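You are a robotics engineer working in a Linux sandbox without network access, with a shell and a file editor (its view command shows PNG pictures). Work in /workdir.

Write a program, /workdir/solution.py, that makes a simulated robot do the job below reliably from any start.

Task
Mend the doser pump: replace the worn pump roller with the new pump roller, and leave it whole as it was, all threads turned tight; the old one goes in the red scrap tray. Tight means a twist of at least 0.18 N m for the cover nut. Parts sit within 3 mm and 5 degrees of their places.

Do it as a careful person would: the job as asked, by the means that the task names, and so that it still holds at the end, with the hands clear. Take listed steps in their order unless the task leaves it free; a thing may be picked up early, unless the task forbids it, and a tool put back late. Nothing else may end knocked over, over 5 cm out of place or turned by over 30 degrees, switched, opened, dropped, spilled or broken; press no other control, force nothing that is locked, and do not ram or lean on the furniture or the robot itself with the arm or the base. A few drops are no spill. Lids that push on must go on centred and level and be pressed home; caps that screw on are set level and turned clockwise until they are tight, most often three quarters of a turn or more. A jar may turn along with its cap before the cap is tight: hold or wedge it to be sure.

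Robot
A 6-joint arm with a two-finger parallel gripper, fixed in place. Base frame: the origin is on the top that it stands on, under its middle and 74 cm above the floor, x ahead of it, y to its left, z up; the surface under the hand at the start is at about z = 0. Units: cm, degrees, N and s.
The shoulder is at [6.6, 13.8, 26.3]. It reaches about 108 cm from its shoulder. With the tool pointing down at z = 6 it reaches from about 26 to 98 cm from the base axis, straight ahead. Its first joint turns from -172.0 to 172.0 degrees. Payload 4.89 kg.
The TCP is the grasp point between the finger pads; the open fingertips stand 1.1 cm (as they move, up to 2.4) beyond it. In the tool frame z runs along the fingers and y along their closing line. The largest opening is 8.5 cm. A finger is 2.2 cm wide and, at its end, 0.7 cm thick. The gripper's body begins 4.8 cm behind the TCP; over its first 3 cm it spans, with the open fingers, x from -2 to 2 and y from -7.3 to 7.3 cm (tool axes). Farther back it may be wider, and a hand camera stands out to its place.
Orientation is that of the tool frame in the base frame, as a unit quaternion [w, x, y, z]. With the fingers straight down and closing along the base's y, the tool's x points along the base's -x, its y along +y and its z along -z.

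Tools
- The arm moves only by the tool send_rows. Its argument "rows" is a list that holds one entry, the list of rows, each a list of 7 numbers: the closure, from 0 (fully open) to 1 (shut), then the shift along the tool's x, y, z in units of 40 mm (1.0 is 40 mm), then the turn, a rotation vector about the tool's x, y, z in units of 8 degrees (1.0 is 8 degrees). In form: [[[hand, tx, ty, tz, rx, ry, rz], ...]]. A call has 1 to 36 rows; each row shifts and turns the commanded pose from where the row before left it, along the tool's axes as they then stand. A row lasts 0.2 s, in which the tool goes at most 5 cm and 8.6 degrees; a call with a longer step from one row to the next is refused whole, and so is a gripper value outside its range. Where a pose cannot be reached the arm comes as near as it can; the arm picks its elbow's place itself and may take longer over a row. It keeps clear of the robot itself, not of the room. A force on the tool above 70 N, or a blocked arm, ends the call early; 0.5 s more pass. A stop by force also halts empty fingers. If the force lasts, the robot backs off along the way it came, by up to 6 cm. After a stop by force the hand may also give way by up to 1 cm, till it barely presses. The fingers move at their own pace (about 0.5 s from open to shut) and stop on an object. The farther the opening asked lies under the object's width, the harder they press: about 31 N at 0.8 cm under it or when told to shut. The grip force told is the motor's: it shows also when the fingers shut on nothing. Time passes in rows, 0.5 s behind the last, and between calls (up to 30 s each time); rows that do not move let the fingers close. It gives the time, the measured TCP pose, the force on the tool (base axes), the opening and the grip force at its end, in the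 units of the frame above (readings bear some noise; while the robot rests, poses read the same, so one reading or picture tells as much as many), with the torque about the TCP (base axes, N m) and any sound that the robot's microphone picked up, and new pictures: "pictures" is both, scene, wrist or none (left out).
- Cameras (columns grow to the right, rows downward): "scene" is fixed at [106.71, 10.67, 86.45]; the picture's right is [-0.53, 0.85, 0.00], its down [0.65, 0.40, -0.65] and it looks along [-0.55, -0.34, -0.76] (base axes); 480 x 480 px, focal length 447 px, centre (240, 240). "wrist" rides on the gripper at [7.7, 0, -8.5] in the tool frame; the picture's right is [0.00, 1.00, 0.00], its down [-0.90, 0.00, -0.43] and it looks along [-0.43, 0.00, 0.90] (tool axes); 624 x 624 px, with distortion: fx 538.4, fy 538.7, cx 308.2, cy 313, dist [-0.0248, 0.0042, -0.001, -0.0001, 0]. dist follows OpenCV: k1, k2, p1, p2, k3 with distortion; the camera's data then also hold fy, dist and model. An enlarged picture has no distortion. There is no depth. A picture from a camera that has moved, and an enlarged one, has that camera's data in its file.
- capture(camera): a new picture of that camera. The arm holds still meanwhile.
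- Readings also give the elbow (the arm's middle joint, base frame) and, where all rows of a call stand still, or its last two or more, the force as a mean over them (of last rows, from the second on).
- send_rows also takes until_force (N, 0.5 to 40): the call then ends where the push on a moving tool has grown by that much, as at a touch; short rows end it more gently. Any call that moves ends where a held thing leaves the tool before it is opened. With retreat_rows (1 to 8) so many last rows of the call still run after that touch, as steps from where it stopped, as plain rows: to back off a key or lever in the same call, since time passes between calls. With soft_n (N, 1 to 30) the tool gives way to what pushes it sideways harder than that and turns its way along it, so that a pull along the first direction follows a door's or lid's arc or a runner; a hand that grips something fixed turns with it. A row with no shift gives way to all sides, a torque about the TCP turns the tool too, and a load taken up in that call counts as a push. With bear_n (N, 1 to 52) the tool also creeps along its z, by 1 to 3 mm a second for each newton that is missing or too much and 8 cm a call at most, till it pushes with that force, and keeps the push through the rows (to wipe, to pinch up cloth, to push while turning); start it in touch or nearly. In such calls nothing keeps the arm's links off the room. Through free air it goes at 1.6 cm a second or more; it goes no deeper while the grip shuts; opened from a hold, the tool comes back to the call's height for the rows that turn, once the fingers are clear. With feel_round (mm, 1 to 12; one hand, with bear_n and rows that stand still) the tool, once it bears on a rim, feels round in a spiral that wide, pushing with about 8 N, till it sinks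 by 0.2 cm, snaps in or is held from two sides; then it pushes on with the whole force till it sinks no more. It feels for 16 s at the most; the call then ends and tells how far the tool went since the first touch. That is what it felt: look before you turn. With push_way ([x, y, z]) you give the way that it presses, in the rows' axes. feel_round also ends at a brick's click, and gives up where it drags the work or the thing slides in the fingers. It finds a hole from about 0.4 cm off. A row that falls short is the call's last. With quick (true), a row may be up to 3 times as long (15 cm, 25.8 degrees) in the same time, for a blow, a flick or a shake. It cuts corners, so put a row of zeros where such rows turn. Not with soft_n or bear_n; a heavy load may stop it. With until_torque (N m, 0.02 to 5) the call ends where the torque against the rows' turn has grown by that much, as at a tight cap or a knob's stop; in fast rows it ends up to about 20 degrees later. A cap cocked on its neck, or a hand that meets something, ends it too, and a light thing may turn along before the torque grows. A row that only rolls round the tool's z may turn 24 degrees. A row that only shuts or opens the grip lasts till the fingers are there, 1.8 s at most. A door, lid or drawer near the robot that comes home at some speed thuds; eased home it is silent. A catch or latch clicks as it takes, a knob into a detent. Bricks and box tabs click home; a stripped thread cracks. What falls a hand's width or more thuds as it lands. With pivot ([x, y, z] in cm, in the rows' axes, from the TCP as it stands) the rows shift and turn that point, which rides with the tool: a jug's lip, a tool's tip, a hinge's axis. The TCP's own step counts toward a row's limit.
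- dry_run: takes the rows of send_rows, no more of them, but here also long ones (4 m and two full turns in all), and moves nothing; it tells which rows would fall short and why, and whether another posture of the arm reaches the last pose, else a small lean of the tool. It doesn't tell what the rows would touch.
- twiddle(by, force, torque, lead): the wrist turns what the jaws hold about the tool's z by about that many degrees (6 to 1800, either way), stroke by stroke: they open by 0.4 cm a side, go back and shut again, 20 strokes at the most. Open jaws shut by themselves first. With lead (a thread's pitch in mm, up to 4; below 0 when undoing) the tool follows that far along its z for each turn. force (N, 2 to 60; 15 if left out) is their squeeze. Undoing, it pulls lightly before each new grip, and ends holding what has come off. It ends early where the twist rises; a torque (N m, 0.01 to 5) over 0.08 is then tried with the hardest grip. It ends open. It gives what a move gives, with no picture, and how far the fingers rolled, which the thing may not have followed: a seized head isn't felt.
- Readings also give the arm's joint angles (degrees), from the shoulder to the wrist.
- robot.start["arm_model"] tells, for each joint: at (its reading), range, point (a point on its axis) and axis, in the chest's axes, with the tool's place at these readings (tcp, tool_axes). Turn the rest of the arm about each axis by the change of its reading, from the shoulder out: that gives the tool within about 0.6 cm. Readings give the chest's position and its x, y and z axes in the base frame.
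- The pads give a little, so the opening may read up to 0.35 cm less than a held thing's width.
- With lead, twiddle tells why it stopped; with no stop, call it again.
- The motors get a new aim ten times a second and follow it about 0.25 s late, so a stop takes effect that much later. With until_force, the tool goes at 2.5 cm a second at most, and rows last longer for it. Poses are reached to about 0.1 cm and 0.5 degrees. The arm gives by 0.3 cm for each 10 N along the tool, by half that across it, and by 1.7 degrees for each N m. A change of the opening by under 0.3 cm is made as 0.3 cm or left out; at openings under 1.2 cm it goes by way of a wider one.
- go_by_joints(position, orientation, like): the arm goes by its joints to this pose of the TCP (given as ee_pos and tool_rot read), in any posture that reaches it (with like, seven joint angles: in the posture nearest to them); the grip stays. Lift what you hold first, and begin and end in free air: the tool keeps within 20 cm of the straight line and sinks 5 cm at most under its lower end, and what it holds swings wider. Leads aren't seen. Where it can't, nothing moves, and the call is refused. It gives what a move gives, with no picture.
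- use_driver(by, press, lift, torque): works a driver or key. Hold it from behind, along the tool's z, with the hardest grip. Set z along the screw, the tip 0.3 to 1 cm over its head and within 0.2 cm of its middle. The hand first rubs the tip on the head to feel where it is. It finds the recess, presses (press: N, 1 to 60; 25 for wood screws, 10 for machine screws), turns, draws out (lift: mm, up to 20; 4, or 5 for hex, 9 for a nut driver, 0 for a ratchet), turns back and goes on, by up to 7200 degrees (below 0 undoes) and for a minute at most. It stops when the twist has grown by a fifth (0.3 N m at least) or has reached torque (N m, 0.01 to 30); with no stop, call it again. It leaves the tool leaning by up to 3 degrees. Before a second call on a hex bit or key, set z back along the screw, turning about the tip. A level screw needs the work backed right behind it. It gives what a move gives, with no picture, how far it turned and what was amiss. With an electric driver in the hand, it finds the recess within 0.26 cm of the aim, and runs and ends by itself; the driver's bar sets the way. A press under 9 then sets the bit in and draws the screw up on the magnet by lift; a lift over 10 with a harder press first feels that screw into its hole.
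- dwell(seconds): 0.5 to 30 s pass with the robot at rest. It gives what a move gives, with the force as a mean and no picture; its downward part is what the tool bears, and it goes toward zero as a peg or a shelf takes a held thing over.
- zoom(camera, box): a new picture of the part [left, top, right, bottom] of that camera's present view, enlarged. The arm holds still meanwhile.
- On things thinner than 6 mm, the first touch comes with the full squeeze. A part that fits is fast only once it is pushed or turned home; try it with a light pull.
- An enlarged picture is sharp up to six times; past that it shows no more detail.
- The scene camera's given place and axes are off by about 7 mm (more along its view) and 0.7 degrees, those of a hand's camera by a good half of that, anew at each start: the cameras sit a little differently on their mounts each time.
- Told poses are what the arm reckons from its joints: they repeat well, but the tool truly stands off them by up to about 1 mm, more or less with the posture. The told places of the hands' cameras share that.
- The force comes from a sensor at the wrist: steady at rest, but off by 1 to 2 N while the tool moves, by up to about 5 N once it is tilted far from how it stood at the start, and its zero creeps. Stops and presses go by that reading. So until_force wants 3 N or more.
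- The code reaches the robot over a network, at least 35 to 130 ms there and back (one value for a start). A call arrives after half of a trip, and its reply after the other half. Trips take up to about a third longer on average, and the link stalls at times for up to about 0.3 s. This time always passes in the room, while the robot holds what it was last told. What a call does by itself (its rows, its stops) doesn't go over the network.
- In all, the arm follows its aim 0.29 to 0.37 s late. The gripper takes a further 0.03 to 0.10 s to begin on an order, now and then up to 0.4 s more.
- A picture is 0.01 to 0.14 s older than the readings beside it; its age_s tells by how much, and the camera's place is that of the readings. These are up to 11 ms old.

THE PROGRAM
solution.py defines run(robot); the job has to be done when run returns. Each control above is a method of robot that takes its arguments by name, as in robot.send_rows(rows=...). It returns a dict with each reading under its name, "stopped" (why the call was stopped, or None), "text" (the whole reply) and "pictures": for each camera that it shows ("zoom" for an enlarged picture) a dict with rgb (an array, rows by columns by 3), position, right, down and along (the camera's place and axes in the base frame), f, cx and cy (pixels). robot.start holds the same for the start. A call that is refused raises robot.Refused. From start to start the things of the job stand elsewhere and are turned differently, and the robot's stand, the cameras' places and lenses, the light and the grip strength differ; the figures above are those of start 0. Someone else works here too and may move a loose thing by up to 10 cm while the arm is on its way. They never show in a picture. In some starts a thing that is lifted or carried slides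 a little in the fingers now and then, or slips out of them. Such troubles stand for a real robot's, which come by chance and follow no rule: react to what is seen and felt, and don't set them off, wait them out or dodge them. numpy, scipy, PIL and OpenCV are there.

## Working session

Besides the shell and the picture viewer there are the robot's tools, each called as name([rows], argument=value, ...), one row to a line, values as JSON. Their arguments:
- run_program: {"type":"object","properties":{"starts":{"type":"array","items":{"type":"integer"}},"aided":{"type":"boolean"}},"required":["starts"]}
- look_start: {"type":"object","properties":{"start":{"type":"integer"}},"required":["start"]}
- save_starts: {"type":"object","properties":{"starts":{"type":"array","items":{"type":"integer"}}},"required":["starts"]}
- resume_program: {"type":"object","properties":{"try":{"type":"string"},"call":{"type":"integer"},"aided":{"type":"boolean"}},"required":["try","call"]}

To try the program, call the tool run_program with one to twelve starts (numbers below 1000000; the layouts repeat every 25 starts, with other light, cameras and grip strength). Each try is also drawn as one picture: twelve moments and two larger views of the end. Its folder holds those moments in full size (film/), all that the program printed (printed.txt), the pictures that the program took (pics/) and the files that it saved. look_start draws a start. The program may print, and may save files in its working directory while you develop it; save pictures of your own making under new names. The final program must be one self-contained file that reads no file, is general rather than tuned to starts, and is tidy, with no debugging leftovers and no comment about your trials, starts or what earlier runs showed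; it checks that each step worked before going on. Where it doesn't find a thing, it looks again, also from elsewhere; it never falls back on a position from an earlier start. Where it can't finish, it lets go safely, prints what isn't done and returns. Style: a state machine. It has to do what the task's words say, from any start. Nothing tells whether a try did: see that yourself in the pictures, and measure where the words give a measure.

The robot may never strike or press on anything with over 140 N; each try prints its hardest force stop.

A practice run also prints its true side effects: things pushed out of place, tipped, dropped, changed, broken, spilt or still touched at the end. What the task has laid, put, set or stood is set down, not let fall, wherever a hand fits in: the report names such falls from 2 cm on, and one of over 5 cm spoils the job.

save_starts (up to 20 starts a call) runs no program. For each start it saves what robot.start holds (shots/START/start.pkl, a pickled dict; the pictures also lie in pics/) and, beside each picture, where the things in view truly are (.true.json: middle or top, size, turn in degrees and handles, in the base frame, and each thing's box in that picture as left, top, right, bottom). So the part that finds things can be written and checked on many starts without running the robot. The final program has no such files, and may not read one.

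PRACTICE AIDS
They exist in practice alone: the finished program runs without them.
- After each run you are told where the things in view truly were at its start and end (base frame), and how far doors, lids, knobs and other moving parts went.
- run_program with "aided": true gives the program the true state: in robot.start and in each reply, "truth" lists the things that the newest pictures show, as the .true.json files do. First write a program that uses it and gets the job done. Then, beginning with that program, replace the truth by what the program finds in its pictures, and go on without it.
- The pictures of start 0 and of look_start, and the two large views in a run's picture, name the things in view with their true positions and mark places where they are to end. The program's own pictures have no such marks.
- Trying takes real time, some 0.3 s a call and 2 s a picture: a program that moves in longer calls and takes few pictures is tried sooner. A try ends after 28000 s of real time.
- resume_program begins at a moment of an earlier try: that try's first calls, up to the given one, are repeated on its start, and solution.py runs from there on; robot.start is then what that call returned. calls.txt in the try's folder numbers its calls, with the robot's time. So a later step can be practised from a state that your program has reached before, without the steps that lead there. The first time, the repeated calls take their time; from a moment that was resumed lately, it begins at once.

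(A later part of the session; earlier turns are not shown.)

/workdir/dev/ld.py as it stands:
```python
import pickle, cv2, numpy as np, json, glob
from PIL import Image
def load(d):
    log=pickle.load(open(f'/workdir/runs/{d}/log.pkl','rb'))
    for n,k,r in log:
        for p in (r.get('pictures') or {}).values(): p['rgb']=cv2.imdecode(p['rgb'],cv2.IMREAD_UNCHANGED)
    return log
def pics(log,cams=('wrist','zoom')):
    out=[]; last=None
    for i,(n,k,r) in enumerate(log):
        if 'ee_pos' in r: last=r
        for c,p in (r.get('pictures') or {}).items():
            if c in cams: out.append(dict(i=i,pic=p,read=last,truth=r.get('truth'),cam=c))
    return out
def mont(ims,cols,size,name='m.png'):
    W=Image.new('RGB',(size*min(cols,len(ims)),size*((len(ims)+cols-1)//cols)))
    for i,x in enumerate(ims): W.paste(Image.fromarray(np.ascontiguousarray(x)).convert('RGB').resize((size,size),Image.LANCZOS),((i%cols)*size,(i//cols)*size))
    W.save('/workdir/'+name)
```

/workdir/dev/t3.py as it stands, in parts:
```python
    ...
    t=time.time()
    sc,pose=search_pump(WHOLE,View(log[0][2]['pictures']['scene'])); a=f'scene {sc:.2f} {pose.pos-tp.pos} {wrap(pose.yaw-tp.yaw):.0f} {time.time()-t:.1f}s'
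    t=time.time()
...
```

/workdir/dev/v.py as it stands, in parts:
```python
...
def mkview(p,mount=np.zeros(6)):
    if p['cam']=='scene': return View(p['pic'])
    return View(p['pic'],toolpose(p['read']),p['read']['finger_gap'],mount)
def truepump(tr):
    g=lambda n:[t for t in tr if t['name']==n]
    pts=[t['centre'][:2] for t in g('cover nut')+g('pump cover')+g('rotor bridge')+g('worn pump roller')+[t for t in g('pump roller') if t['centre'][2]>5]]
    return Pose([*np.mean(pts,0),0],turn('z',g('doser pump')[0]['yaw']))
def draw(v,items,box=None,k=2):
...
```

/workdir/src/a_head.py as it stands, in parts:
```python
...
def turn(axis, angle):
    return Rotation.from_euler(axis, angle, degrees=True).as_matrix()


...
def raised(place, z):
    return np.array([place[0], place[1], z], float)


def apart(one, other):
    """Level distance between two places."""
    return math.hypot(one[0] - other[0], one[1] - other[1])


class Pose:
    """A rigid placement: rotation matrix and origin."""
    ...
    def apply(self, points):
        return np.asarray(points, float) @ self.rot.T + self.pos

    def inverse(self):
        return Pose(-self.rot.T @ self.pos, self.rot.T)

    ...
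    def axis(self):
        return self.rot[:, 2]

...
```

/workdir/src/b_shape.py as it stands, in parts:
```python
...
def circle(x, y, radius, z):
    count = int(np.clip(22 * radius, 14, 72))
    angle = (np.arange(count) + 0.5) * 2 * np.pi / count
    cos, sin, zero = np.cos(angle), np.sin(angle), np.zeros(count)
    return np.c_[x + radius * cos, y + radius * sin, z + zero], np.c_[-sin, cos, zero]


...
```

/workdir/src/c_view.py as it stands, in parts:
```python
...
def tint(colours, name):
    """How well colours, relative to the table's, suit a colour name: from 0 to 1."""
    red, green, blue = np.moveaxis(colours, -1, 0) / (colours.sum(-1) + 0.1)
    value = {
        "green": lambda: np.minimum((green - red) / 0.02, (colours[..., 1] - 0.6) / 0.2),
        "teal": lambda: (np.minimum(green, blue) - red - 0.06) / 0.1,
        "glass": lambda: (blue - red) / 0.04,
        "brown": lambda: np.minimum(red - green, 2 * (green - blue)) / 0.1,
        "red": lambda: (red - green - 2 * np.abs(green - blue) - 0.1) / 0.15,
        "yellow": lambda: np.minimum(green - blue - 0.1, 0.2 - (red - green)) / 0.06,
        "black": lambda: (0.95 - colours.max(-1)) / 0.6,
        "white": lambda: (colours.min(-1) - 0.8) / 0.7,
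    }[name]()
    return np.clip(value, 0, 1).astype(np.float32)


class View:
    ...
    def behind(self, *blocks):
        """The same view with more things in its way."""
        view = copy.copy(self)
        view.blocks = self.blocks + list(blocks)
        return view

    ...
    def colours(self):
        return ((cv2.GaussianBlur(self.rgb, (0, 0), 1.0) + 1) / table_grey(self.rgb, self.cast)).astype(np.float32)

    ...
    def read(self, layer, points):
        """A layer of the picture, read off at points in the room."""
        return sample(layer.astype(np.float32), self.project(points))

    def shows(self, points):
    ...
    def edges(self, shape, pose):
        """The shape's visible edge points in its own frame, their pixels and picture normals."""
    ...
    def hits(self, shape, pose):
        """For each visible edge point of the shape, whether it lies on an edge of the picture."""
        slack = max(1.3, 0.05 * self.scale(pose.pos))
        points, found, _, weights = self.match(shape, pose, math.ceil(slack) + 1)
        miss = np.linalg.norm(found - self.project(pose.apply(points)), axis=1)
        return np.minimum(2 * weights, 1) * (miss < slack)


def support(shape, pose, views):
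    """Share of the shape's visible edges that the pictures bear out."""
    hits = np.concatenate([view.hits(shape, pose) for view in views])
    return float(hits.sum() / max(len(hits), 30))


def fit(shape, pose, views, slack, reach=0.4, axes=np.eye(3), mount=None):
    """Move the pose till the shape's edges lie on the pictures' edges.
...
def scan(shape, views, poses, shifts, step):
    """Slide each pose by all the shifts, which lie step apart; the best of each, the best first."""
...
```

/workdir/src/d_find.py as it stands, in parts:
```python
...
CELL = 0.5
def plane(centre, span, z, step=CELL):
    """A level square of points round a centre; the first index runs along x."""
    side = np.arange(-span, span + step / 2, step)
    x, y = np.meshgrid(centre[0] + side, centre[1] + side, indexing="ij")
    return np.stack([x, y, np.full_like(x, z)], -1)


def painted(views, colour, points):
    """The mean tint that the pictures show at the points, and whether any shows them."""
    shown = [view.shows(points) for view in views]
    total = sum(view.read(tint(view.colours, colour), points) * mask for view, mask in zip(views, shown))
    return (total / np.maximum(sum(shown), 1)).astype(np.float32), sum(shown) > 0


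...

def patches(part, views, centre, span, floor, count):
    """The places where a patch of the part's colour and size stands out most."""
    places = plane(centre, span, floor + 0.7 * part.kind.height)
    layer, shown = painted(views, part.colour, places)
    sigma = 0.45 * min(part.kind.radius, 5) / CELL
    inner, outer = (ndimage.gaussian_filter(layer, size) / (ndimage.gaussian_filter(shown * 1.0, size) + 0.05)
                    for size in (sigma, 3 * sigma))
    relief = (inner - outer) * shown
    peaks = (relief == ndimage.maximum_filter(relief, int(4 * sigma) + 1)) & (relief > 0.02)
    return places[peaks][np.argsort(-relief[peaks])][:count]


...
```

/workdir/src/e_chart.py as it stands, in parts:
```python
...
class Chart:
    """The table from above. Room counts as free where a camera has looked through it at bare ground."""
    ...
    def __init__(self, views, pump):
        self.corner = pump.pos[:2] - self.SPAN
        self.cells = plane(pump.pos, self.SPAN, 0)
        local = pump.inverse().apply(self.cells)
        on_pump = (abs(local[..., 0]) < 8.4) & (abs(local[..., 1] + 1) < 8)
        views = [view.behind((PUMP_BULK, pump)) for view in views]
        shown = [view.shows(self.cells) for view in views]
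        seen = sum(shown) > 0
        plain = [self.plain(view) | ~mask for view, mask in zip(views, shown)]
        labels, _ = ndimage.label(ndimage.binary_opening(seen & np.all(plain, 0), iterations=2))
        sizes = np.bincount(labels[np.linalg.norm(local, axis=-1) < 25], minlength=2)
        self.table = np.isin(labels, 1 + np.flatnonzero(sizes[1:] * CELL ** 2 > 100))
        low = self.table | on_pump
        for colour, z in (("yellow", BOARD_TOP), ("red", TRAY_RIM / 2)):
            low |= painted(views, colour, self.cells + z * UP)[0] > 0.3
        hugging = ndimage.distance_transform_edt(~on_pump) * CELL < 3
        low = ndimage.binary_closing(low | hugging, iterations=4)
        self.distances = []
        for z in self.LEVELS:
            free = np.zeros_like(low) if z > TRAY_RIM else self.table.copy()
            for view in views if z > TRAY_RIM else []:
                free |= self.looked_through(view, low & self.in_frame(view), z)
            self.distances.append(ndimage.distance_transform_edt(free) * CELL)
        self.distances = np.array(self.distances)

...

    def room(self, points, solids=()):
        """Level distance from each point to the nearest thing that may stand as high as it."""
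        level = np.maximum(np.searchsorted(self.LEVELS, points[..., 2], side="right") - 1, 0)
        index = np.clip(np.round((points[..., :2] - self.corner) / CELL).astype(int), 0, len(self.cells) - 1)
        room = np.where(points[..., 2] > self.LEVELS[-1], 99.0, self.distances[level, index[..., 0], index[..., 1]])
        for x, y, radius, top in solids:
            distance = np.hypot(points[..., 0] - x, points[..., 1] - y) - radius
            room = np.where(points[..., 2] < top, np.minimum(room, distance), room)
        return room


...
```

View /workdir/m.png

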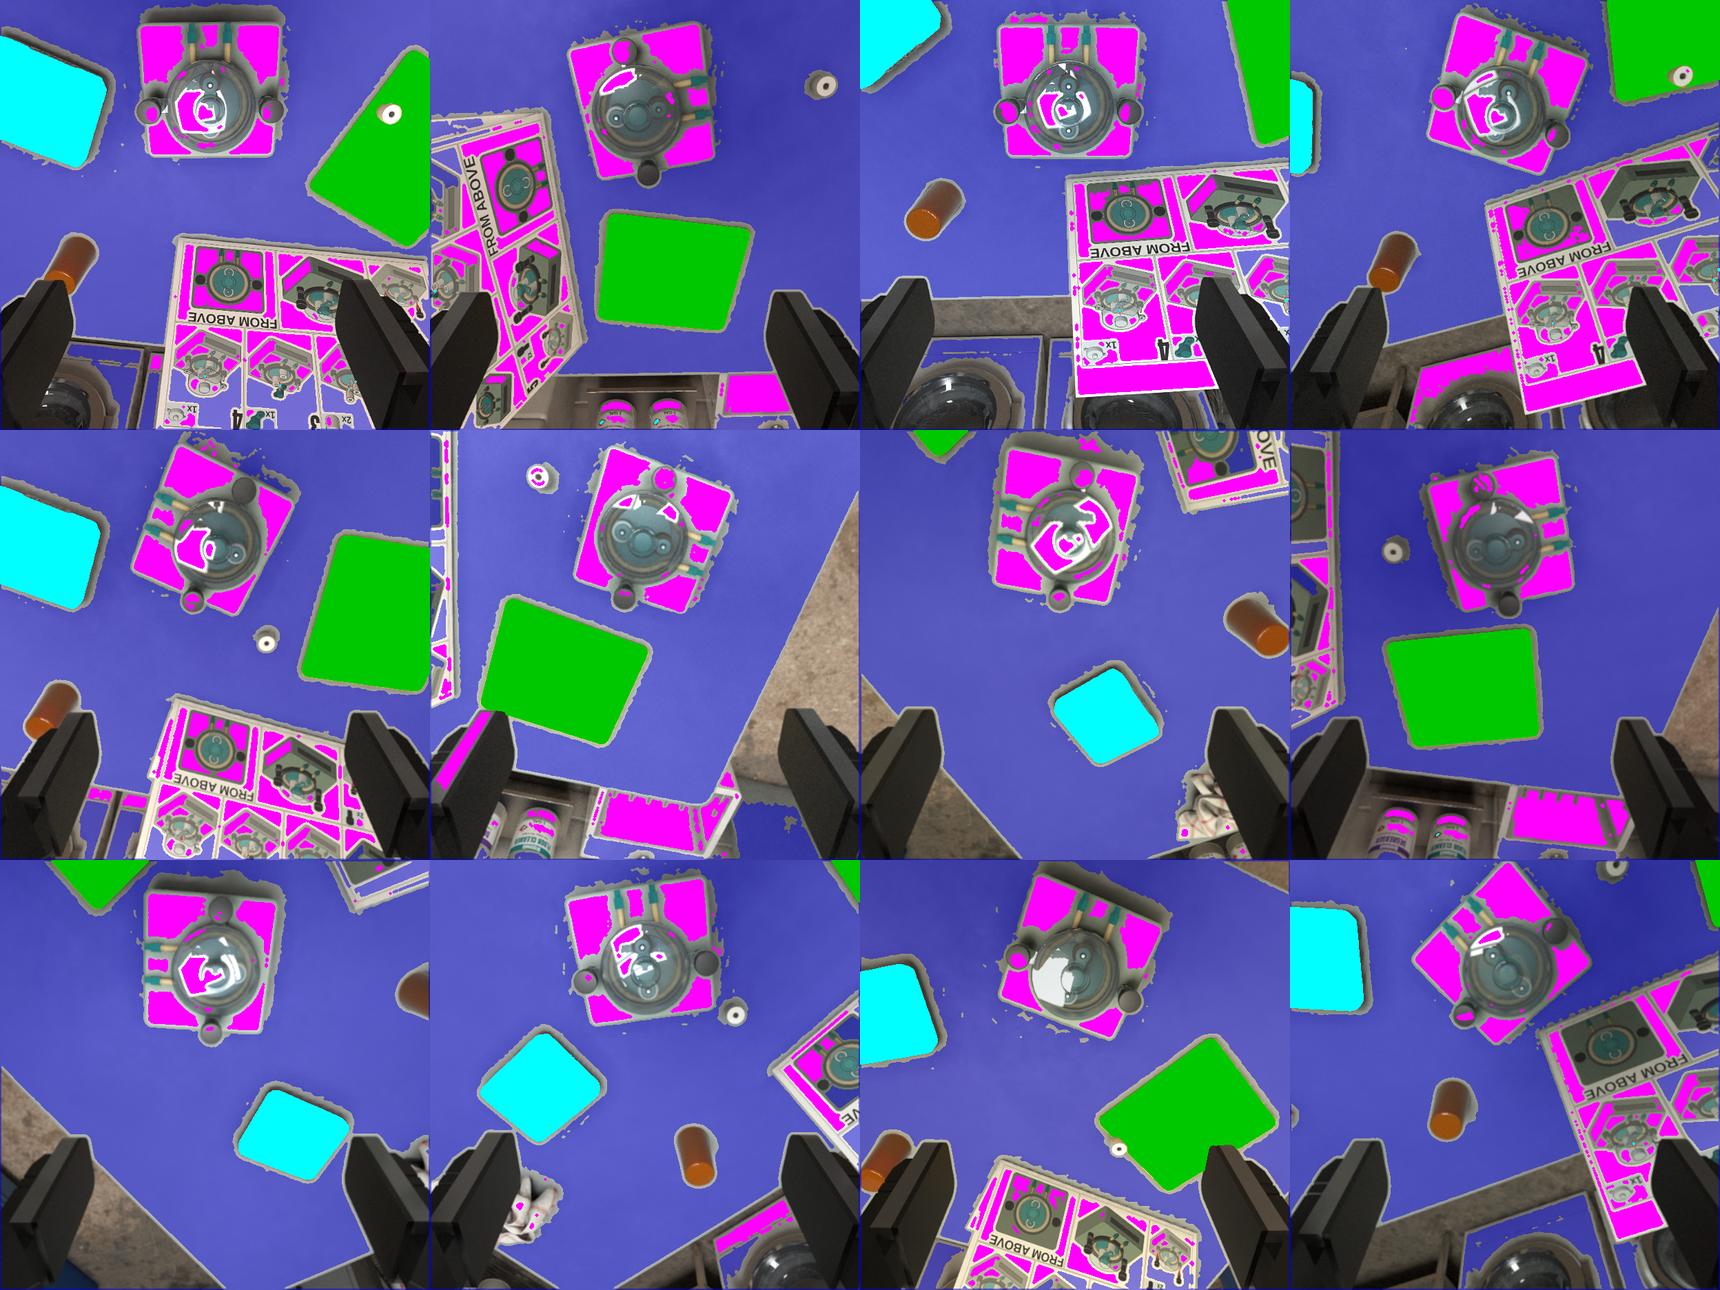

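```bash
cd /workdir; cat > /tmp/a.py <<'E'
exec(open('/workdir/dev/v.py').read())
cal=pickle.load(open('/workdir/dev/cal.pkl','rb')); ims=[]
for s in range(12):
    log=load(f'009_start{s}'); P=pics(log); pump=Pose(cal[s][0],cal[s][1]); V=[mkview(p,cal[s][2]) for p in P[1:13]]
    ro=[t for p in P[::-1] for t in p['truth'] if t['name']=='pump roller' and t['centre'][2]<4][0]
    c=np.array(ro['centre']); W=[v for v in V[:4] if v.shows(c[None])[0]]
    for v in [W[0],V[10],V[11]]:
        v.cast=cal[s][3]
        ims.append(draw(v,[],(c,3.5),3)); 
    print(s,len(W),[np.round(v.read(v.colours,c[None]+(0.8,0,1.2))[0],2) for v in [W[0],V[10],V[11]]])
mont(ims,9,200)
E
python /tmp/a.py
```

```text
0 3 [array([1.43, 1.44, 1.47], dtype=float32), array([1.68, 1.61, 1.6 ], dtype=float32), array([1.87, 1.79, 1.76], dtype=float32)]
1 3 [array([1.45, 1.4 , 1.38], dtype=float32), array([1.63, 1.59, 1.58], dtype=float32), array([1.4 , 1.36, 1.33], dtype=float32)]
2 2 [array([1.45, 1.41, 1.4 ], dtype=float32), array([1.5 , 1.44, 1.42], dtype=float32), array([1.46, 1.4 , 1.37], dtype=float32)]
3 3 [array([1.3 , 1.27, 1.26], dtype=float32), array([1.67, 1.65, 1.67], dtype=float32), array([1.56, 1.54, 1.53], dtype=float32)]
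4 3 [array([1.52, 1.49, 1.51], dtype=float32), array([1.36, 1.3 , 1.27], dtype=float32), array([1.26, 1.21, 1.16], dtype=float32)]
5 3 [array([1.42, 1.39, 1.42], dtype=float32), array([1.47, 1.42, 1.41], dtype=float32), array([1.18, 1.14, 1.11], dtype=float32)]
6 3 [array([1.4 , 1.35, 1.34], dtype=float32), array([1.49, 1.47, 1.64], dtype=float32), array([1.48, 1.46, 1.46], dtype=float32)]
7 3 [array([1.36, 1.31, 1.28], dtype=float32), array([1.23, 1.17, 1.14], dtype=float32), array([1.2 , 1.13, 1.07], dtype=float32)]
8 3 [array([1.2 , 1.15, 1.12], dtype=float32), array([1.56, 1.5 , 1.48], dtype=float32), array([1.61, 1.56, 1.52], dtype=float32)]
9 3 [array([1.45, 1.42, 1.42], dtype=float32), array([1.5 , 1.46, 1.43], dtype=float32), array([1.43, 1.38, 1.35], dtype=float32)]
10 2 [array([1.45, 1.46, 1.47], dtype=float32), array([1.22, 1.17, 1.14], dtype=float32), array([1.15, 1.09, 1.03], dtype=float32)]
11 3 [array([1.19, 1.15, 1.12], dtype=float32), array([1.61, 1.55, 1.54], dtype=float32), array([1.47, 1.42, 1.4 ], dtype=float32)]
```

View /workdir/m.png

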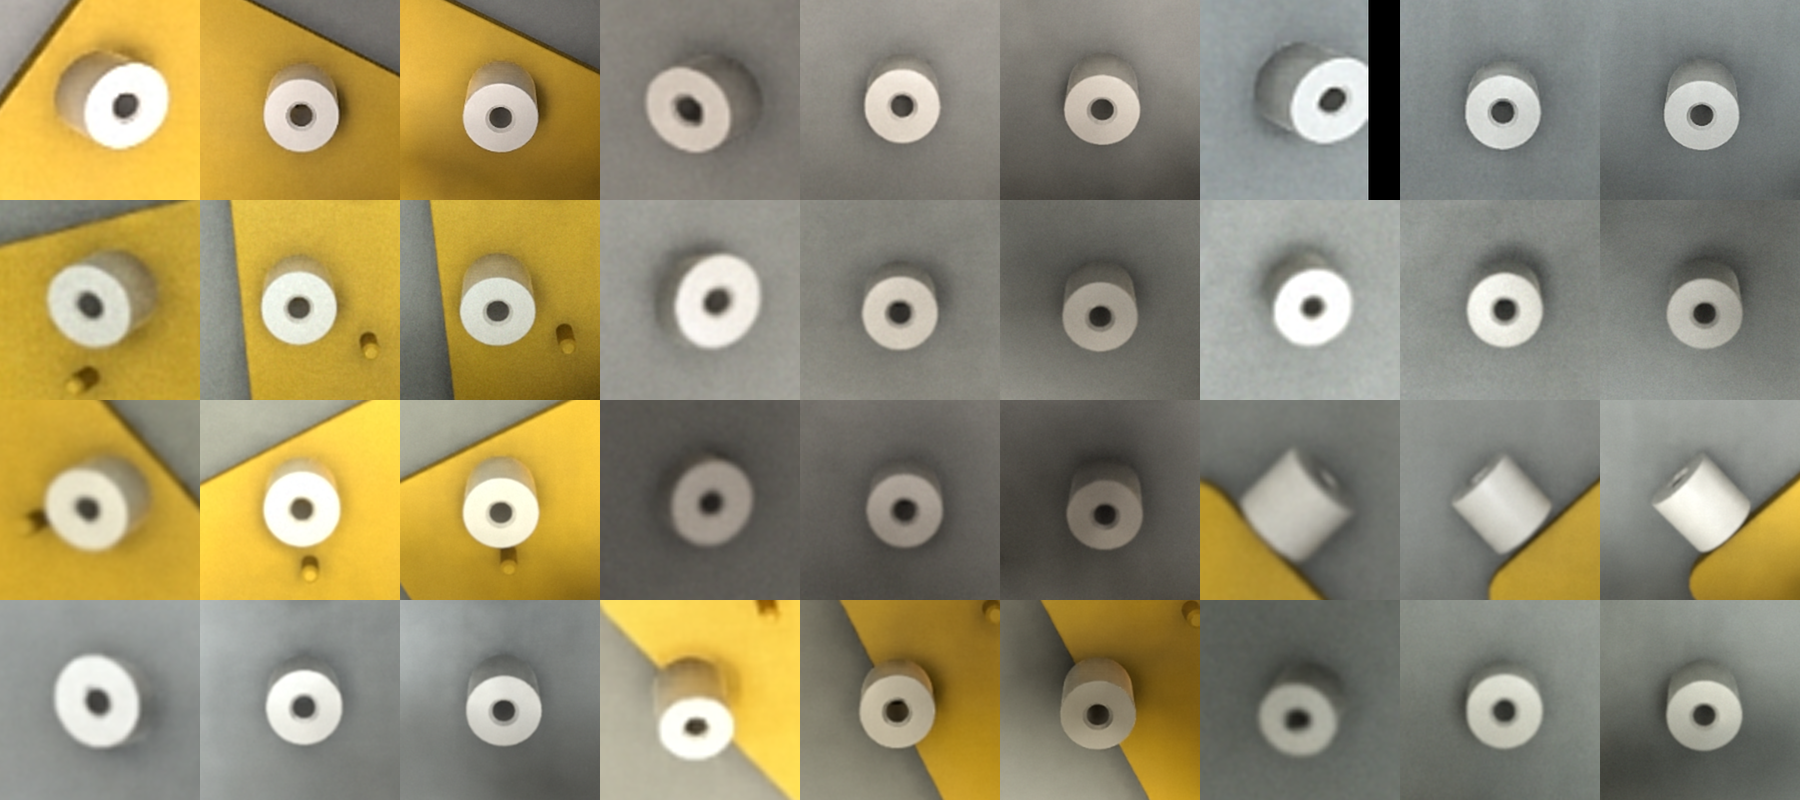

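```bash
cd /workdir; python - <<'E'
s=open('src/d_find.py').read()
a=s.index('def patches'); 
s=s[:a]+'''def patches(part, views, places, allowed, count):
    """The allowed places where a patch of the part's colour and size stands out most."""
    layer, shown = painted(views, part.colour, places)
    sigma = 0.45 * min(part.kind.radius, 5) / CELL
    inner, outer = (ndimage.gaussian_filter(layer, size) / (ndimage.gaussian_filter(shown * 1.0, size) + 1e-3)
                    for size in (sigma, 3 * sigma))
    relief = (inner - outer) * shown
    peaks = (relief == ndimage.maximum_filter(relief, int(4 * sigma) + 1)) & (relief > 0.015) & allowed
    return places[peaks][np.argsort(-relief[peaks])][:count]


def resting_poses(kind, middle, tilt):
    """The ways in which a part may lie at this tilt with its middle at a place."""
    level = tilt % 180 == 0
    yaws = [0] if level and kind.is_round else range(0, 180, 10) if level else range(0, 360, 20)
    return [Pose(middle, turn("z", yaw) @ turn("y", tilt)) @ Pose((0, 0, -kind.height / 2)) for yaw in yaws]


def colour_lead(part, pose, views):
    """By how much the part's top suits its colour better than the ground round it does."""
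    kind = part.kind
    middle = pose.apply((0, 0, kind.height / 2))
    if 45 < pose.tilt < 135:
        inside = pose.apply([(0, 0, share * kind.height) for share in (0.6, 0.7, 0.8)]) + 0.45 * kind.width * UP
    else:
        inside = pose.apply(circle(0, 0, 0.33 * kind.width, kind.height if pose.tilt < 90 else 0)[0])
    outside = circle(middle[0], middle[1], kind.radius + 1.8, middle[2])[0]
    (inner, inner_shown), (outer, outer_shown) = (painted(views, part.colour, ring) for ring in (inside, outside))
    if not inner_shown.any() or not outer_shown.any():
        return 0.0
    return float(np.median(inner[inner_shown]) - np.percentile(outer[outer_shown], 40))


def refine(part, pose, views, reach=0.4):
    """Fit a resting part to the pictures: its support and its pose."""
    lean = 0 if abs(pose.axis[2]) > 0.998 else 8
    slack = (0.5, 0.5, 0.15, lean, lean, 0 if part.kind.is_round and not lean else 6)
    pose = fit(part.kind.shape, pose, views, slack, reach)
    suits = np.clip(colour_lead(part, pose, views) / 0.08, 0, 1)
    return support(part.kind.shape, pose, views) * suits - (0.05 if lean else 0), pose


def search_part(part, views, place, floors):
    """Try every way for the part to lie near a place, on these floors: the best support and pose."""
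    shifts = plane((0, 0), 1.5, 0, 0.25).reshape(-1, 3)
    views = [view for view in views if view.shows(place[None])[0]]
    best = 0.0, None
    for tilt, height in part.kind.rests if views else []:
        for floor in floors:
            poses = resting_poses(part.kind, raised(place, floor + height), tilt)
            for pose in scan(part.kind.shape, views, poses, shifts, 0.25)[:2]:
                best = max(best, refine(part, pose, views), key=lambda entry: entry[0])
    return best


'''
open('src/d_find.py','w').write(s)
s=open('src/c_view.py').read()
s=s.replace('"white": lambda: (colours.min(-1) - 0.8) / 0.7,','"white": lambda: np.log(colours.min(-1) / 0.6) / 1.2,')
open('src/c_view.py','w').write(s)
s=open('src/e_chart.py').read()
s=s.replace('''        self.distances = []
''','''        self.open = ndimage.uniform_filter(low * 1.0, round(9 / CELL)) > 0.55
        self.distances = []
''')
s=s.replace('''    def room(self, points, solids=()):''','''    def index(self, points):
        index = np.clip(np.round((points[..., :2] - self.corner) / CELL).astype(int), 0, len(self.cells) - 1)
        return index[..., 0], index[..., 1]

    def room(self, points, solids=()):''')
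s=s.replace('''        index = np.clip(np.round((points[..., :2] - self.corner) / CELL).astype(int), 0, len(self.cells) - 1)
        room = np.where(points[..., 2] > self.LEVELS[-1], 99.0, self.distances[level, index[..., 0], index[..., 1]])''','''        room = np.where(points[..., 2] > self.LEVELS[-1], 99.0, self.distances[(level, *self.index(points))])''')
open('src/e_chart.py','w').write(s)
E
cat > dev/t5.py <<'E'
exec(open('/workdir/dev/v.py').read())
import time,types
cal=pickle.load(open('/workdir/dev/cal.pkl','rb')); ims=[]
new=types.SimpleNamespace(kind=ROLLER,colour='white')
for s in range(12):
    log=load(f'009_start{s}'); P=pics(log); pump=Pose(cal[s][0],cal[s][1]); V=[mkview(p,cal[s][2]) for p in P[1:13]]
    for v in V: v.cast=cal[s][3]
    ro=[t for p in P[::-1] for t in p['truth'] if t['name']=='pump roller' and t['centre'][2]<4][0]
    C=Chart(V[:4],pump); W=[v.behind((PUMP_BULK,pump)) for v in V]; o=[]
    for vs,c,span in ((W[:4],pump.pos,50),(W[10:12],ro['centre'],12)):
        pl=plane(c,span,2.1)
        for q in patches(new,vs,pl,C.open[C.index(pl)],4):
            sc,p=search_part(new,vs,q,(0,BOARD_TOP))
            if p is None: o.append('-'); continue
            e=p.apply([0,0,1.2])-ro['centre']
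            o.append(f'{sc:.2f}'+(f'* {np.round(e,2)} {p.tilt:.0f}' if apart(e,(0,0))<2 else ''))
        o.append('|')
    print(s,*o)
    h=(C.distances==0).sum(0); im=cv2.applyColorMap((h*17).astype(np.uint8),cv2.COLORMAP_TURBO)[...,::-1].copy()
    for t in [t for p in P for t in p['truth'] if 'centre' in t and t['name'] in('doser pump leaflet','doser pump','amber cup')]:
        c=Pose(t['centre'],turn('z',t['yaw'])).apply([(a*t['size'][0]/2,b*t['size'][1]/2,0) for a,b in((1,1),(1,-1),(-1,-1),(-1,1))])
        cv2.polylines(im,[np.round((c[:,:2]-C.corner)/CELL)[:,::-1].astype(np.int32)],True,(255,255,255))
    ims.append(im)
mont(ims,4,430)
E
python dev/t5.py
```

```text
0 1.00* [0.19 0.13 0.08] 0 0.35 0.52 0.21 | 0.94* [ 0.21  0.02 -0.11] 0 0.32 0.41 0.15 |
1 0.88* [ 0.04 -0.16  0.07] 0 0.58 0.12 0.25 | 0.83* [-0.05 -0.12 -0.04] 0 0.02 0.02 0.13 |
2 0.91* [-0.42 -0.13  0.7 ] 0 - 0.11 0.05 | 0.84* [-0.02  0.11 -0.04] 0 0.00 0.00 0.01 |
3 1.00* [ 0.23 -0.06  0.08] 0 0.09 0.22 0.17 | 0.91* [ 0.13 -0.   -0.06] 0 0.74 0.67 0.42 |
4 0.06 0.94* [ 0.03 -0.1   0.01] 0 0.10 0.14 | 0.12 0.86* [ 0.04 -0.12  0.  ] 0 0.14 0.28 |
5 0.09 - 0.87* [ 0.21 -0.02  0.11] 0 0.33 | 0.82* [ 0.12 -0.07 -0.05] 0 0.14 - 0.17 |
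6 1.00* [0.02 0.03 0.06] 0 0.30 - 0.02 | 0.90* [-0.   -0.01 -0.02] 0 0.23 0.13 0.26 |
7 0.90* [0.13 0.05 0.06] 0 0.30 0.25 0.10 | 0.85* [0.15 0.04 0.05] 0 0.20 0.22 0.03 |
8 0.61* [-0.09  0.15 -0.03] 94 - - - | 0.66* [-0.22  0.11  0.5 ] 104 0.52 0.19 0.14 |
9 0.90* [ 0.01 -0.15  0.03] 0 0.33 0.11 0.12 | 0.83* [-0.11 -0.01 -0.03] 0 0.20 0.03 0.18 |
10 0.91* [-0.24 -0.28  0.03] 0 - 0.22 0.54 | 0.91* [-0.06 -0.11 -0.03] 0 0.35 0.80 0.17 |
11 0.94* [-0.14 -0.16  0.03] 0 - - - | 0.85* [-0.12 -0.03  0.04] 0 0.12 0.05 0.07 |
```

View /workdir/m.png

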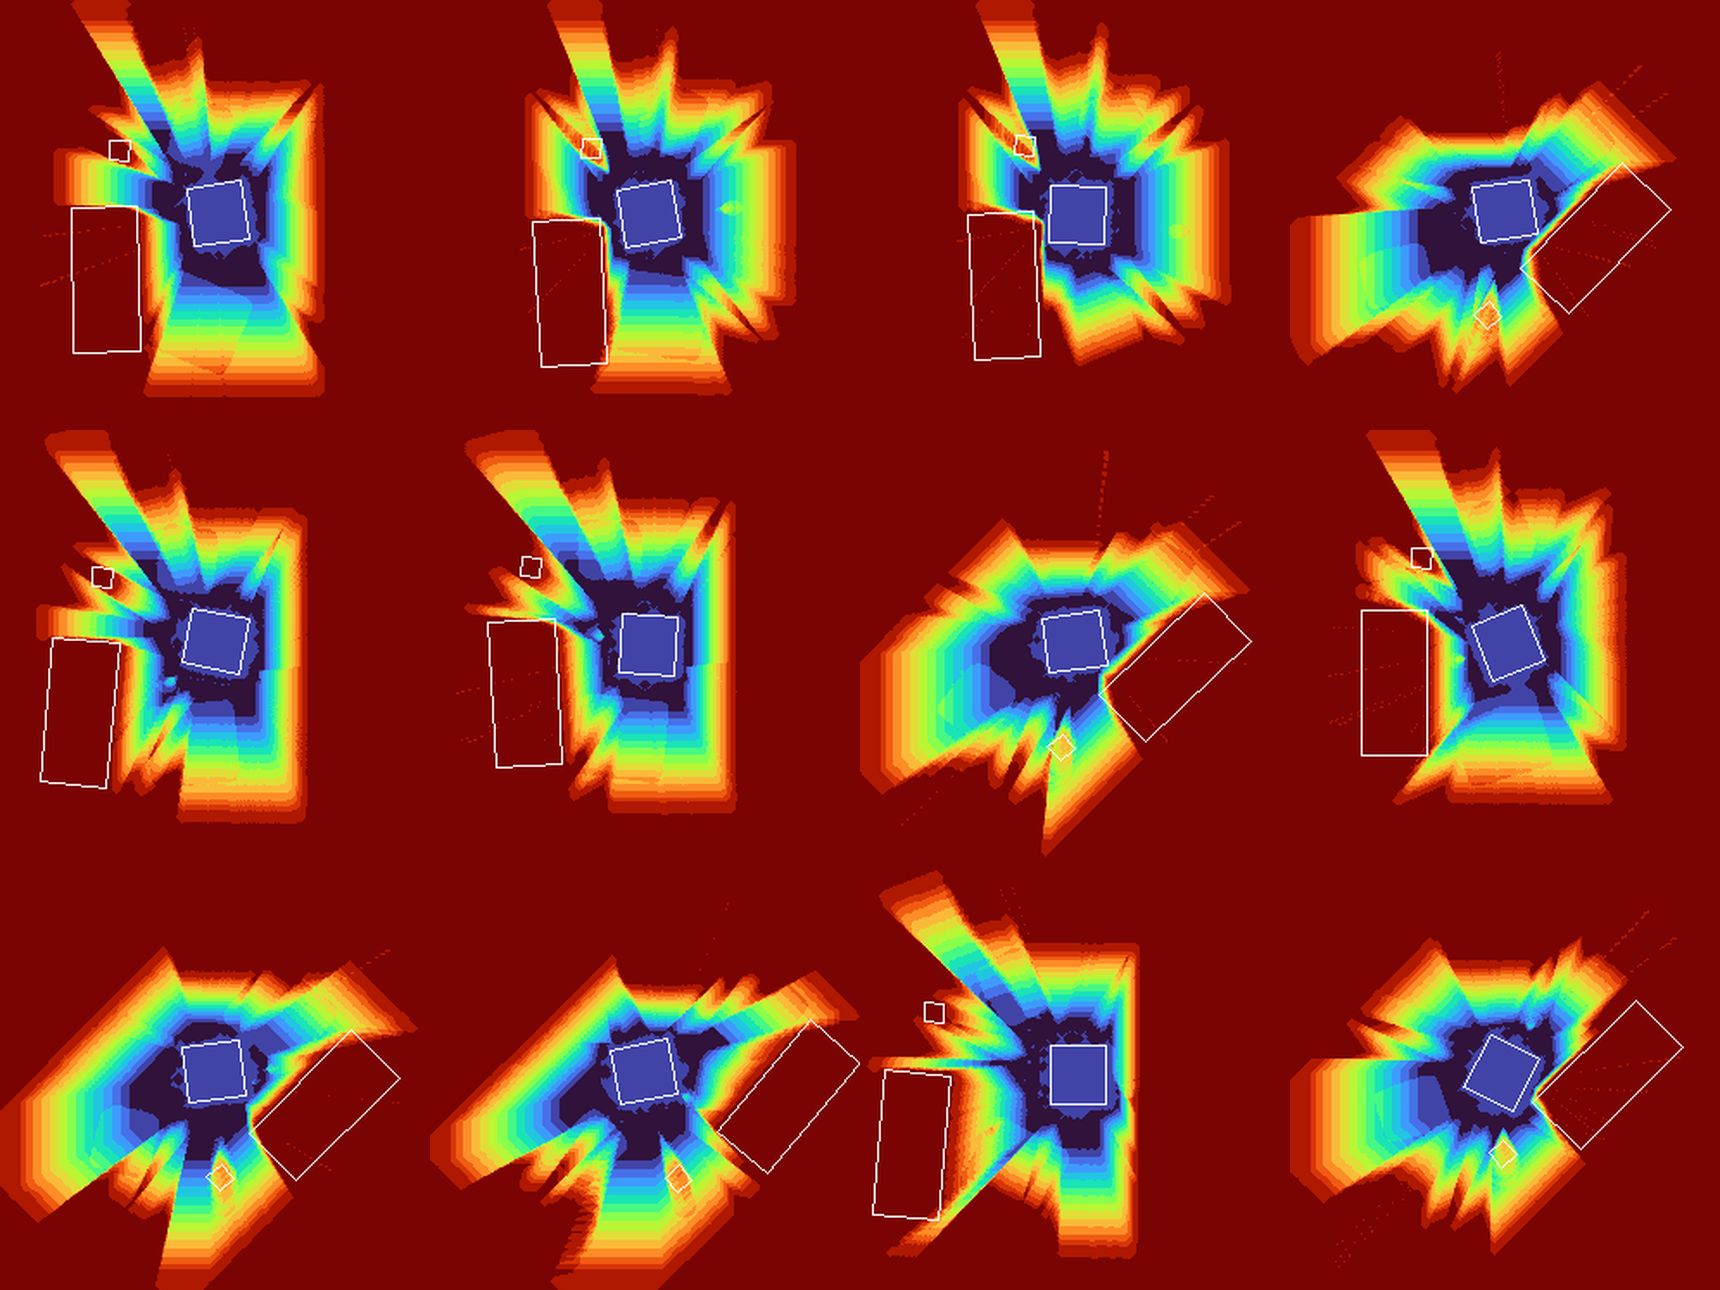

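```bash
cd /workdir; cat > src/e_chart.py <<'E'
# ---------------------------------------------------------------- free room

def even_grey(view, points):
    share = view.colours / view.colours.sum(-1, keepdims=True)
    grey = (np.abs(share - 1 / 3).max(-1) < 0.022) & (view.colours.mean(-1) > 0.5)
    return view.read(ndimage.minimum_filter(grey & view.smooth, 3), points) > 0.5


def distance_outside(region):
    """Distance of each cell from a region, below zero inside it."""
    return (ndimage.distance_transform_edt(~region) - ndimage.distance_transform_edt(region)) * CELL


class Chart:
    """The table from above: where it is bare, and where something tall may stand."""
    SPAN = 62.0

    def __init__(self, views, pump):
        self.cells = plane(pump.pos, self.SPAN, 0)
        local = pump.inverse().apply(self.cells)
        on_pump = (abs(local[..., 0]) < 8.4) & (abs(local[..., 1] + 1) < 8)
        views = [view.behind((PUMP_BULK, pump)) for view in views]
        shown = [view.shows(self.cells) for view in views]
        even = np.any(shown, 0) & np.all([even_grey(view, self.cells) | ~mask for view, mask in zip(views, shown)], 0)
        labels, _ = ndimage.label(ndimage.binary_opening(even, iterations=2))
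        areas = np.bincount(labels[np.linalg.norm(local, axis=-1) < 30], minlength=2) * CELL ** 2
        table = np.isin(labels, 1 + np.flatnonzero(areas[1:] > 100))
        low = table | (distance_outside(on_pump) < 1)
        for colour, z in (("yellow", BOARD_TOP), ("red", TRAY_RIM / 2)):
            low |= ndimage.binary_opening(painted(views, colour, self.cells + z * UP)[0] > 0.3, iterations=8)
        bulky = ~low & (distance_outside(distance_outside(low) > 3.2) < 4.7)
        self.to_things = distance_outside(~table)
        self.to_tall = distance_outside(bulky)
        self.low_share = ndimage.uniform_filter(low * 1.0, round(9 / CELL))

    def read(self, layer, points):
        index = np.round((points[..., :2] - self.cells[0, 0, :2]) / CELL).astype(int)
        return layer[tuple(np.moveaxis(np.clip(index, 0, len(layer) - 1), -1, 0))]


E
python - <<'E'
s=open('/workdir/src/d_find.py').read()
s=s.replace('''def refine(part''','''def clutter(views, points):
    """Share of the points at which the pictures show edges."""
    rough = np.concatenate([view.read(~view.smooth, points)[view.shows(points)] for view in views])
    return float(rough.sum() / max(len(rough), 1))


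def refine(part''')
open('/workdir/src/d_find.py','w').write(s)
s=open('/workdir/dev/t5.py').read()
s=s.replace("C.open[C.index(pl)]","C.read(C.low_share,pl)>0.4")
s=s.replace("o.append(f'{sc:.2f}'","mid=p.apply([0,0,1.2]); ring=np.vstack([circle(mid[0],mid[1],r,mid[2])[0] for r in (2.5,3,3.5,4)])\n            if sc<0.4: continue\n            o.append(f'{sc:.2f}/{clutter(vs,ring):.2f}'")
s=s.replace("h=(C.distances==0).sum(0); im=cv2.applyColorMap((h*17).astype(np.uint8),cv2.COLORMAP_TURBO)[...,::-1].copy()","im=np.stack([(C.to_tall<0)*200,(C.to_things<0)*100,np.clip(C.to_things*20,0,255)],-1).astype(np.uint8)").replace("C.corner","C.cells[0,0,:2]")
open('/workdir/dev/t5.py','w').write(s)
E
python dev/t5.py
```

```text
0 1.00/0.24* [0.19 0.13 0.08] 0 0.52/0.43 | 0.94/0.13* [ 0.21  0.02 -0.11] 0 0.41/0.14 |
1 0.88/0.02* [ 0.04 -0.16  0.07] 0 0.58/0.38 | 0.83/0.00* [-0.05 -0.12 -0.04] 0 |
2 0.91/0.04* [-0.42 -0.13  0.7 ] 0 - | 0.84/0.00* [-0.02  0.11 -0.04] 0 |
3 1.00/0.25* [ 0.23 -0.06  0.08] 0 | 0.91/0.13* [ 0.13 -0.   -0.06] 0 0.74/0.07 0.67/0.07 0.42/0.11 |
4 0.94/0.01* [ 0.03 -0.1   0.01] 0 0.52/0.29 | 0.86/0.00* [ 0.04 -0.12  0.  ] 0 |
5 0.66/0.62 0.68/0.99 - | 0.82/0.00* [ 0.12 -0.07 -0.05] 0 0.48/0.26 - |
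6 1.00/0.25* [0.02 0.03 0.06] 0 0.69/0.85 | 0.90/0.14* [-0.   -0.01 -0.02] 0 |
7 0.90/0.00* [0.13 0.05 0.06] 0 0.57/0.30 | 0.85/0.00* [0.15 0.04 0.05] 0 - |
8 0.61/0.21* [-0.09  0.15 -0.03] 94 0.52/0.35 0.44/0.24 - | 0.66/0.09* [-0.22  0.11  0.5 ] 104 0.52/0.21 |
9 0.90/0.02* [ 0.01 -0.15  0.03] 0 - - | 0.83/0.03* [-0.11 -0.01 -0.03] 0 - |
10 0.91/0.22* [-0.24 -0.28  0.03] 0 - - | 0.91/0.10* [-0.06 -0.11 -0.03] 0 0.80/0.08 - |
11 0.94/0.00* [-0.14 -0.16  0.03] 0 - | 0.85/0.00* [-0.12 -0.03  0.04] 0 0.42/0.31 |
```

View /workdir/m.png

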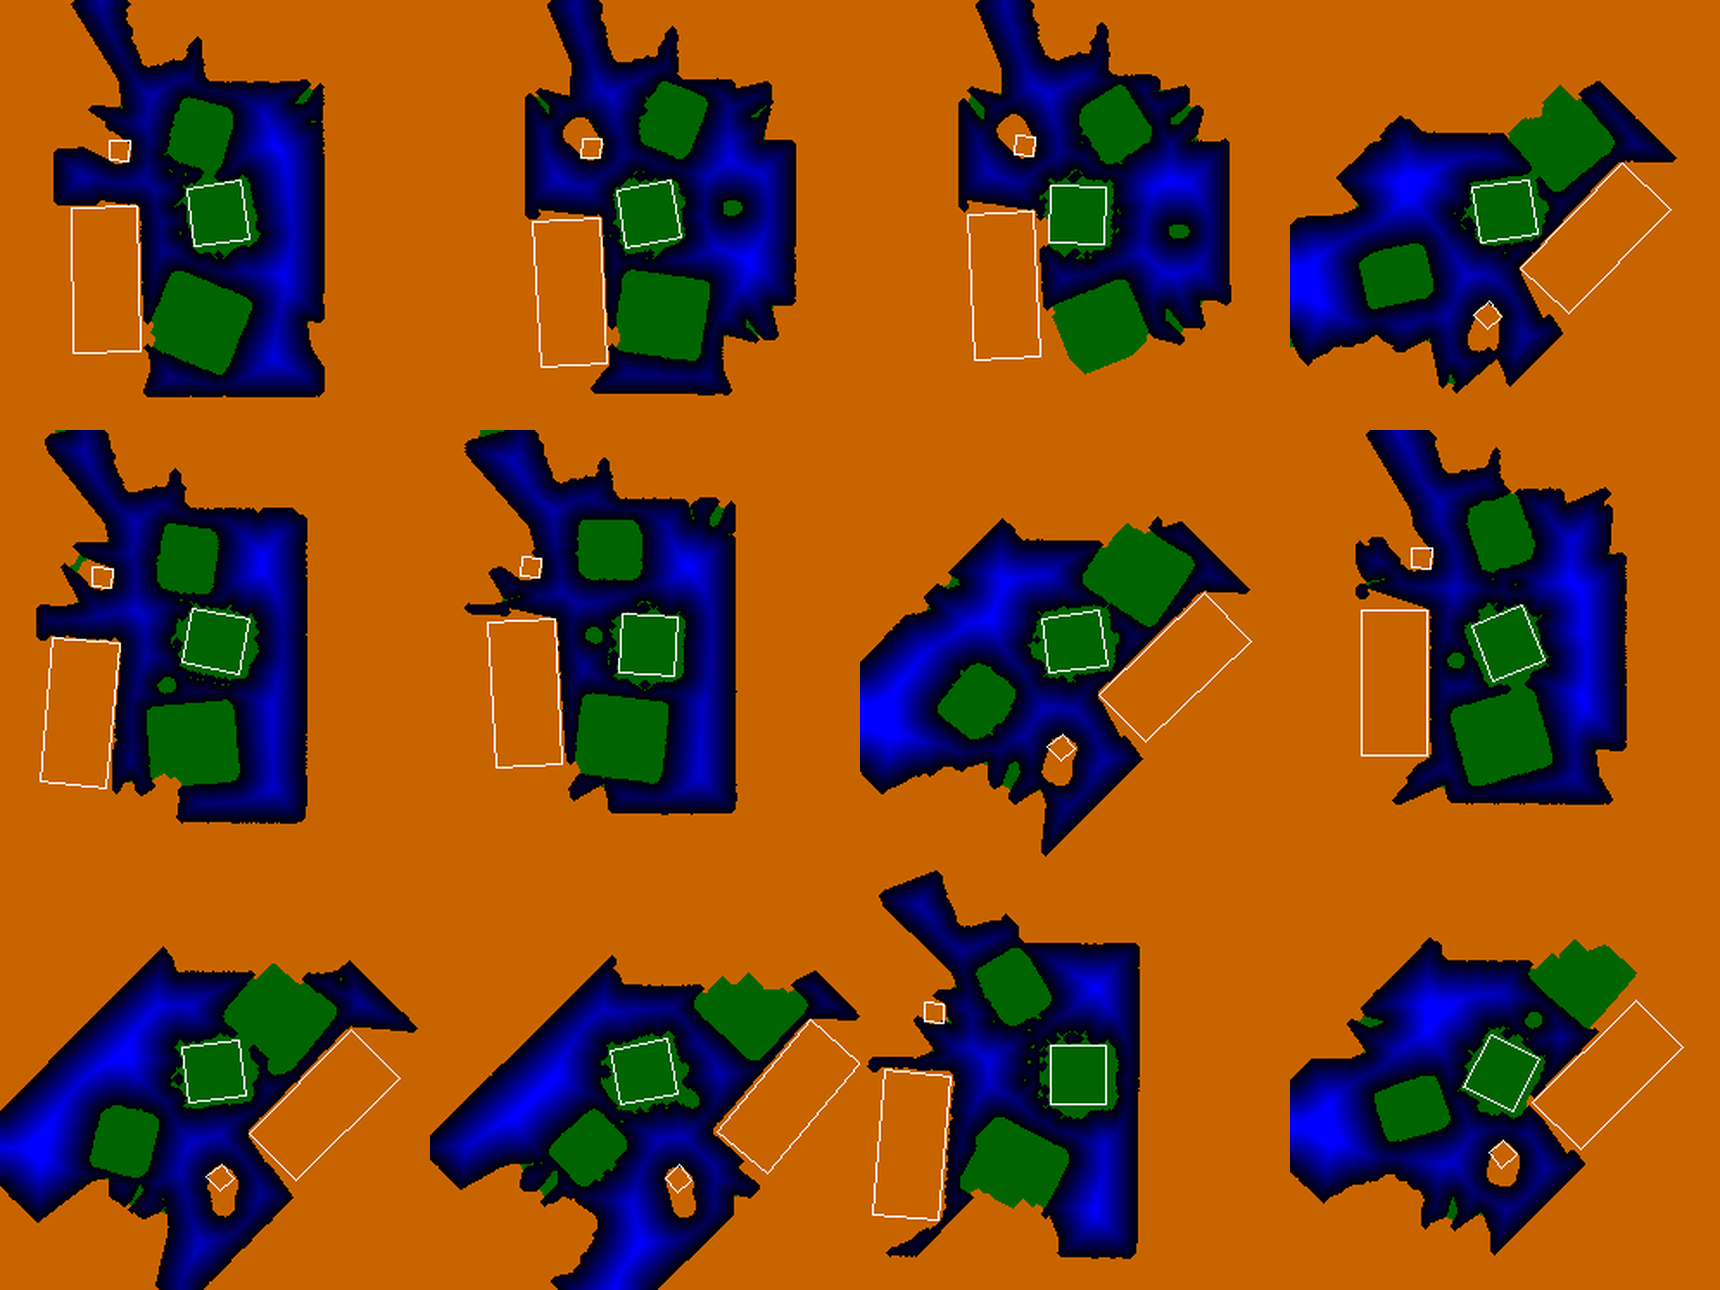

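```bash
cd /workdir; cat > /tmp/a.py <<'E'
exec(open('/workdir/dev/v.py').read())
import time,types
cal=pickle.load(open('/workdir/dev/cal.pkl','rb')); ims=[]
new=types.SimpleNamespace(kind=ROLLER,colour='white')
for s in (3,10,8):
    log=load(f'009_start{s}'); P=pics(log); pump=Pose(cal[s][0],cal[s][1]); V=[mkview(p,cal[s][2]) for p in P[1:13]]
    for v in V: v.cast=cal[s][3]
    ro=[t for p in P[::-1] for t in p['truth'] if t['name']=='pump roller' and t['centre'][2]<4][0]
    C=Chart(V[:4],pump); W=[v.behind((PUMP_BULK,pump)) for v in V]; o=[]
    for vs,c,span in ((W[10:12],ro['centre'],12),):
        pl=plane(c,span,2.1)
        for q in patches(new,vs,pl,C.read(C.to_tall,pl)>1,4):
            sc,p=search_part(new,vs,q,(0,BOARD_TOP))
            if sc>0.5:
                print(s,sc,p.pos,p.tilt,[len(v.hits(ROLLER.shape,p)) for v in vs],colour_lead(new,p,vs))
                ims+=[draw(v,[(ROLLER.shape,p)],(p.apply([0,0,1.2]),3.5),3) for v in vs]
mont(ims,6,290)
E
python /tmp/a.py
```

```text
3 0.9084507042253521 [25.228 22.699  0.741] 0.0 [71, 71] 0.7885723114013672
3 0.7390779363113152 [23.95  11.25   2.037] 91.38614104305577 [54, 50] 0.5469049215316772
3 0.6693847595233038 [29.833 12.989  2.034] 88.6088279008548 [61, 53] 0.43042275309562683
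10 0.9071428571428571 [ 71.339 -30.91    0.774] 0.0 [70, 70] 0.4915091395378113
10 0.804797082564627 [ 69.004 -18.3     1.25 ] 86.60378571162903 [48, 13] 0.19011537730693817
8 0.6601312480456623 [42.07   7.733  1.984] 103.86238890161181 [72, 72] 0.6423764824867249
8 0.5234915305499833 [33.31  -4.076  0.51 ] 21.598483334860614 [28, 0] 0.3849620223045349
```

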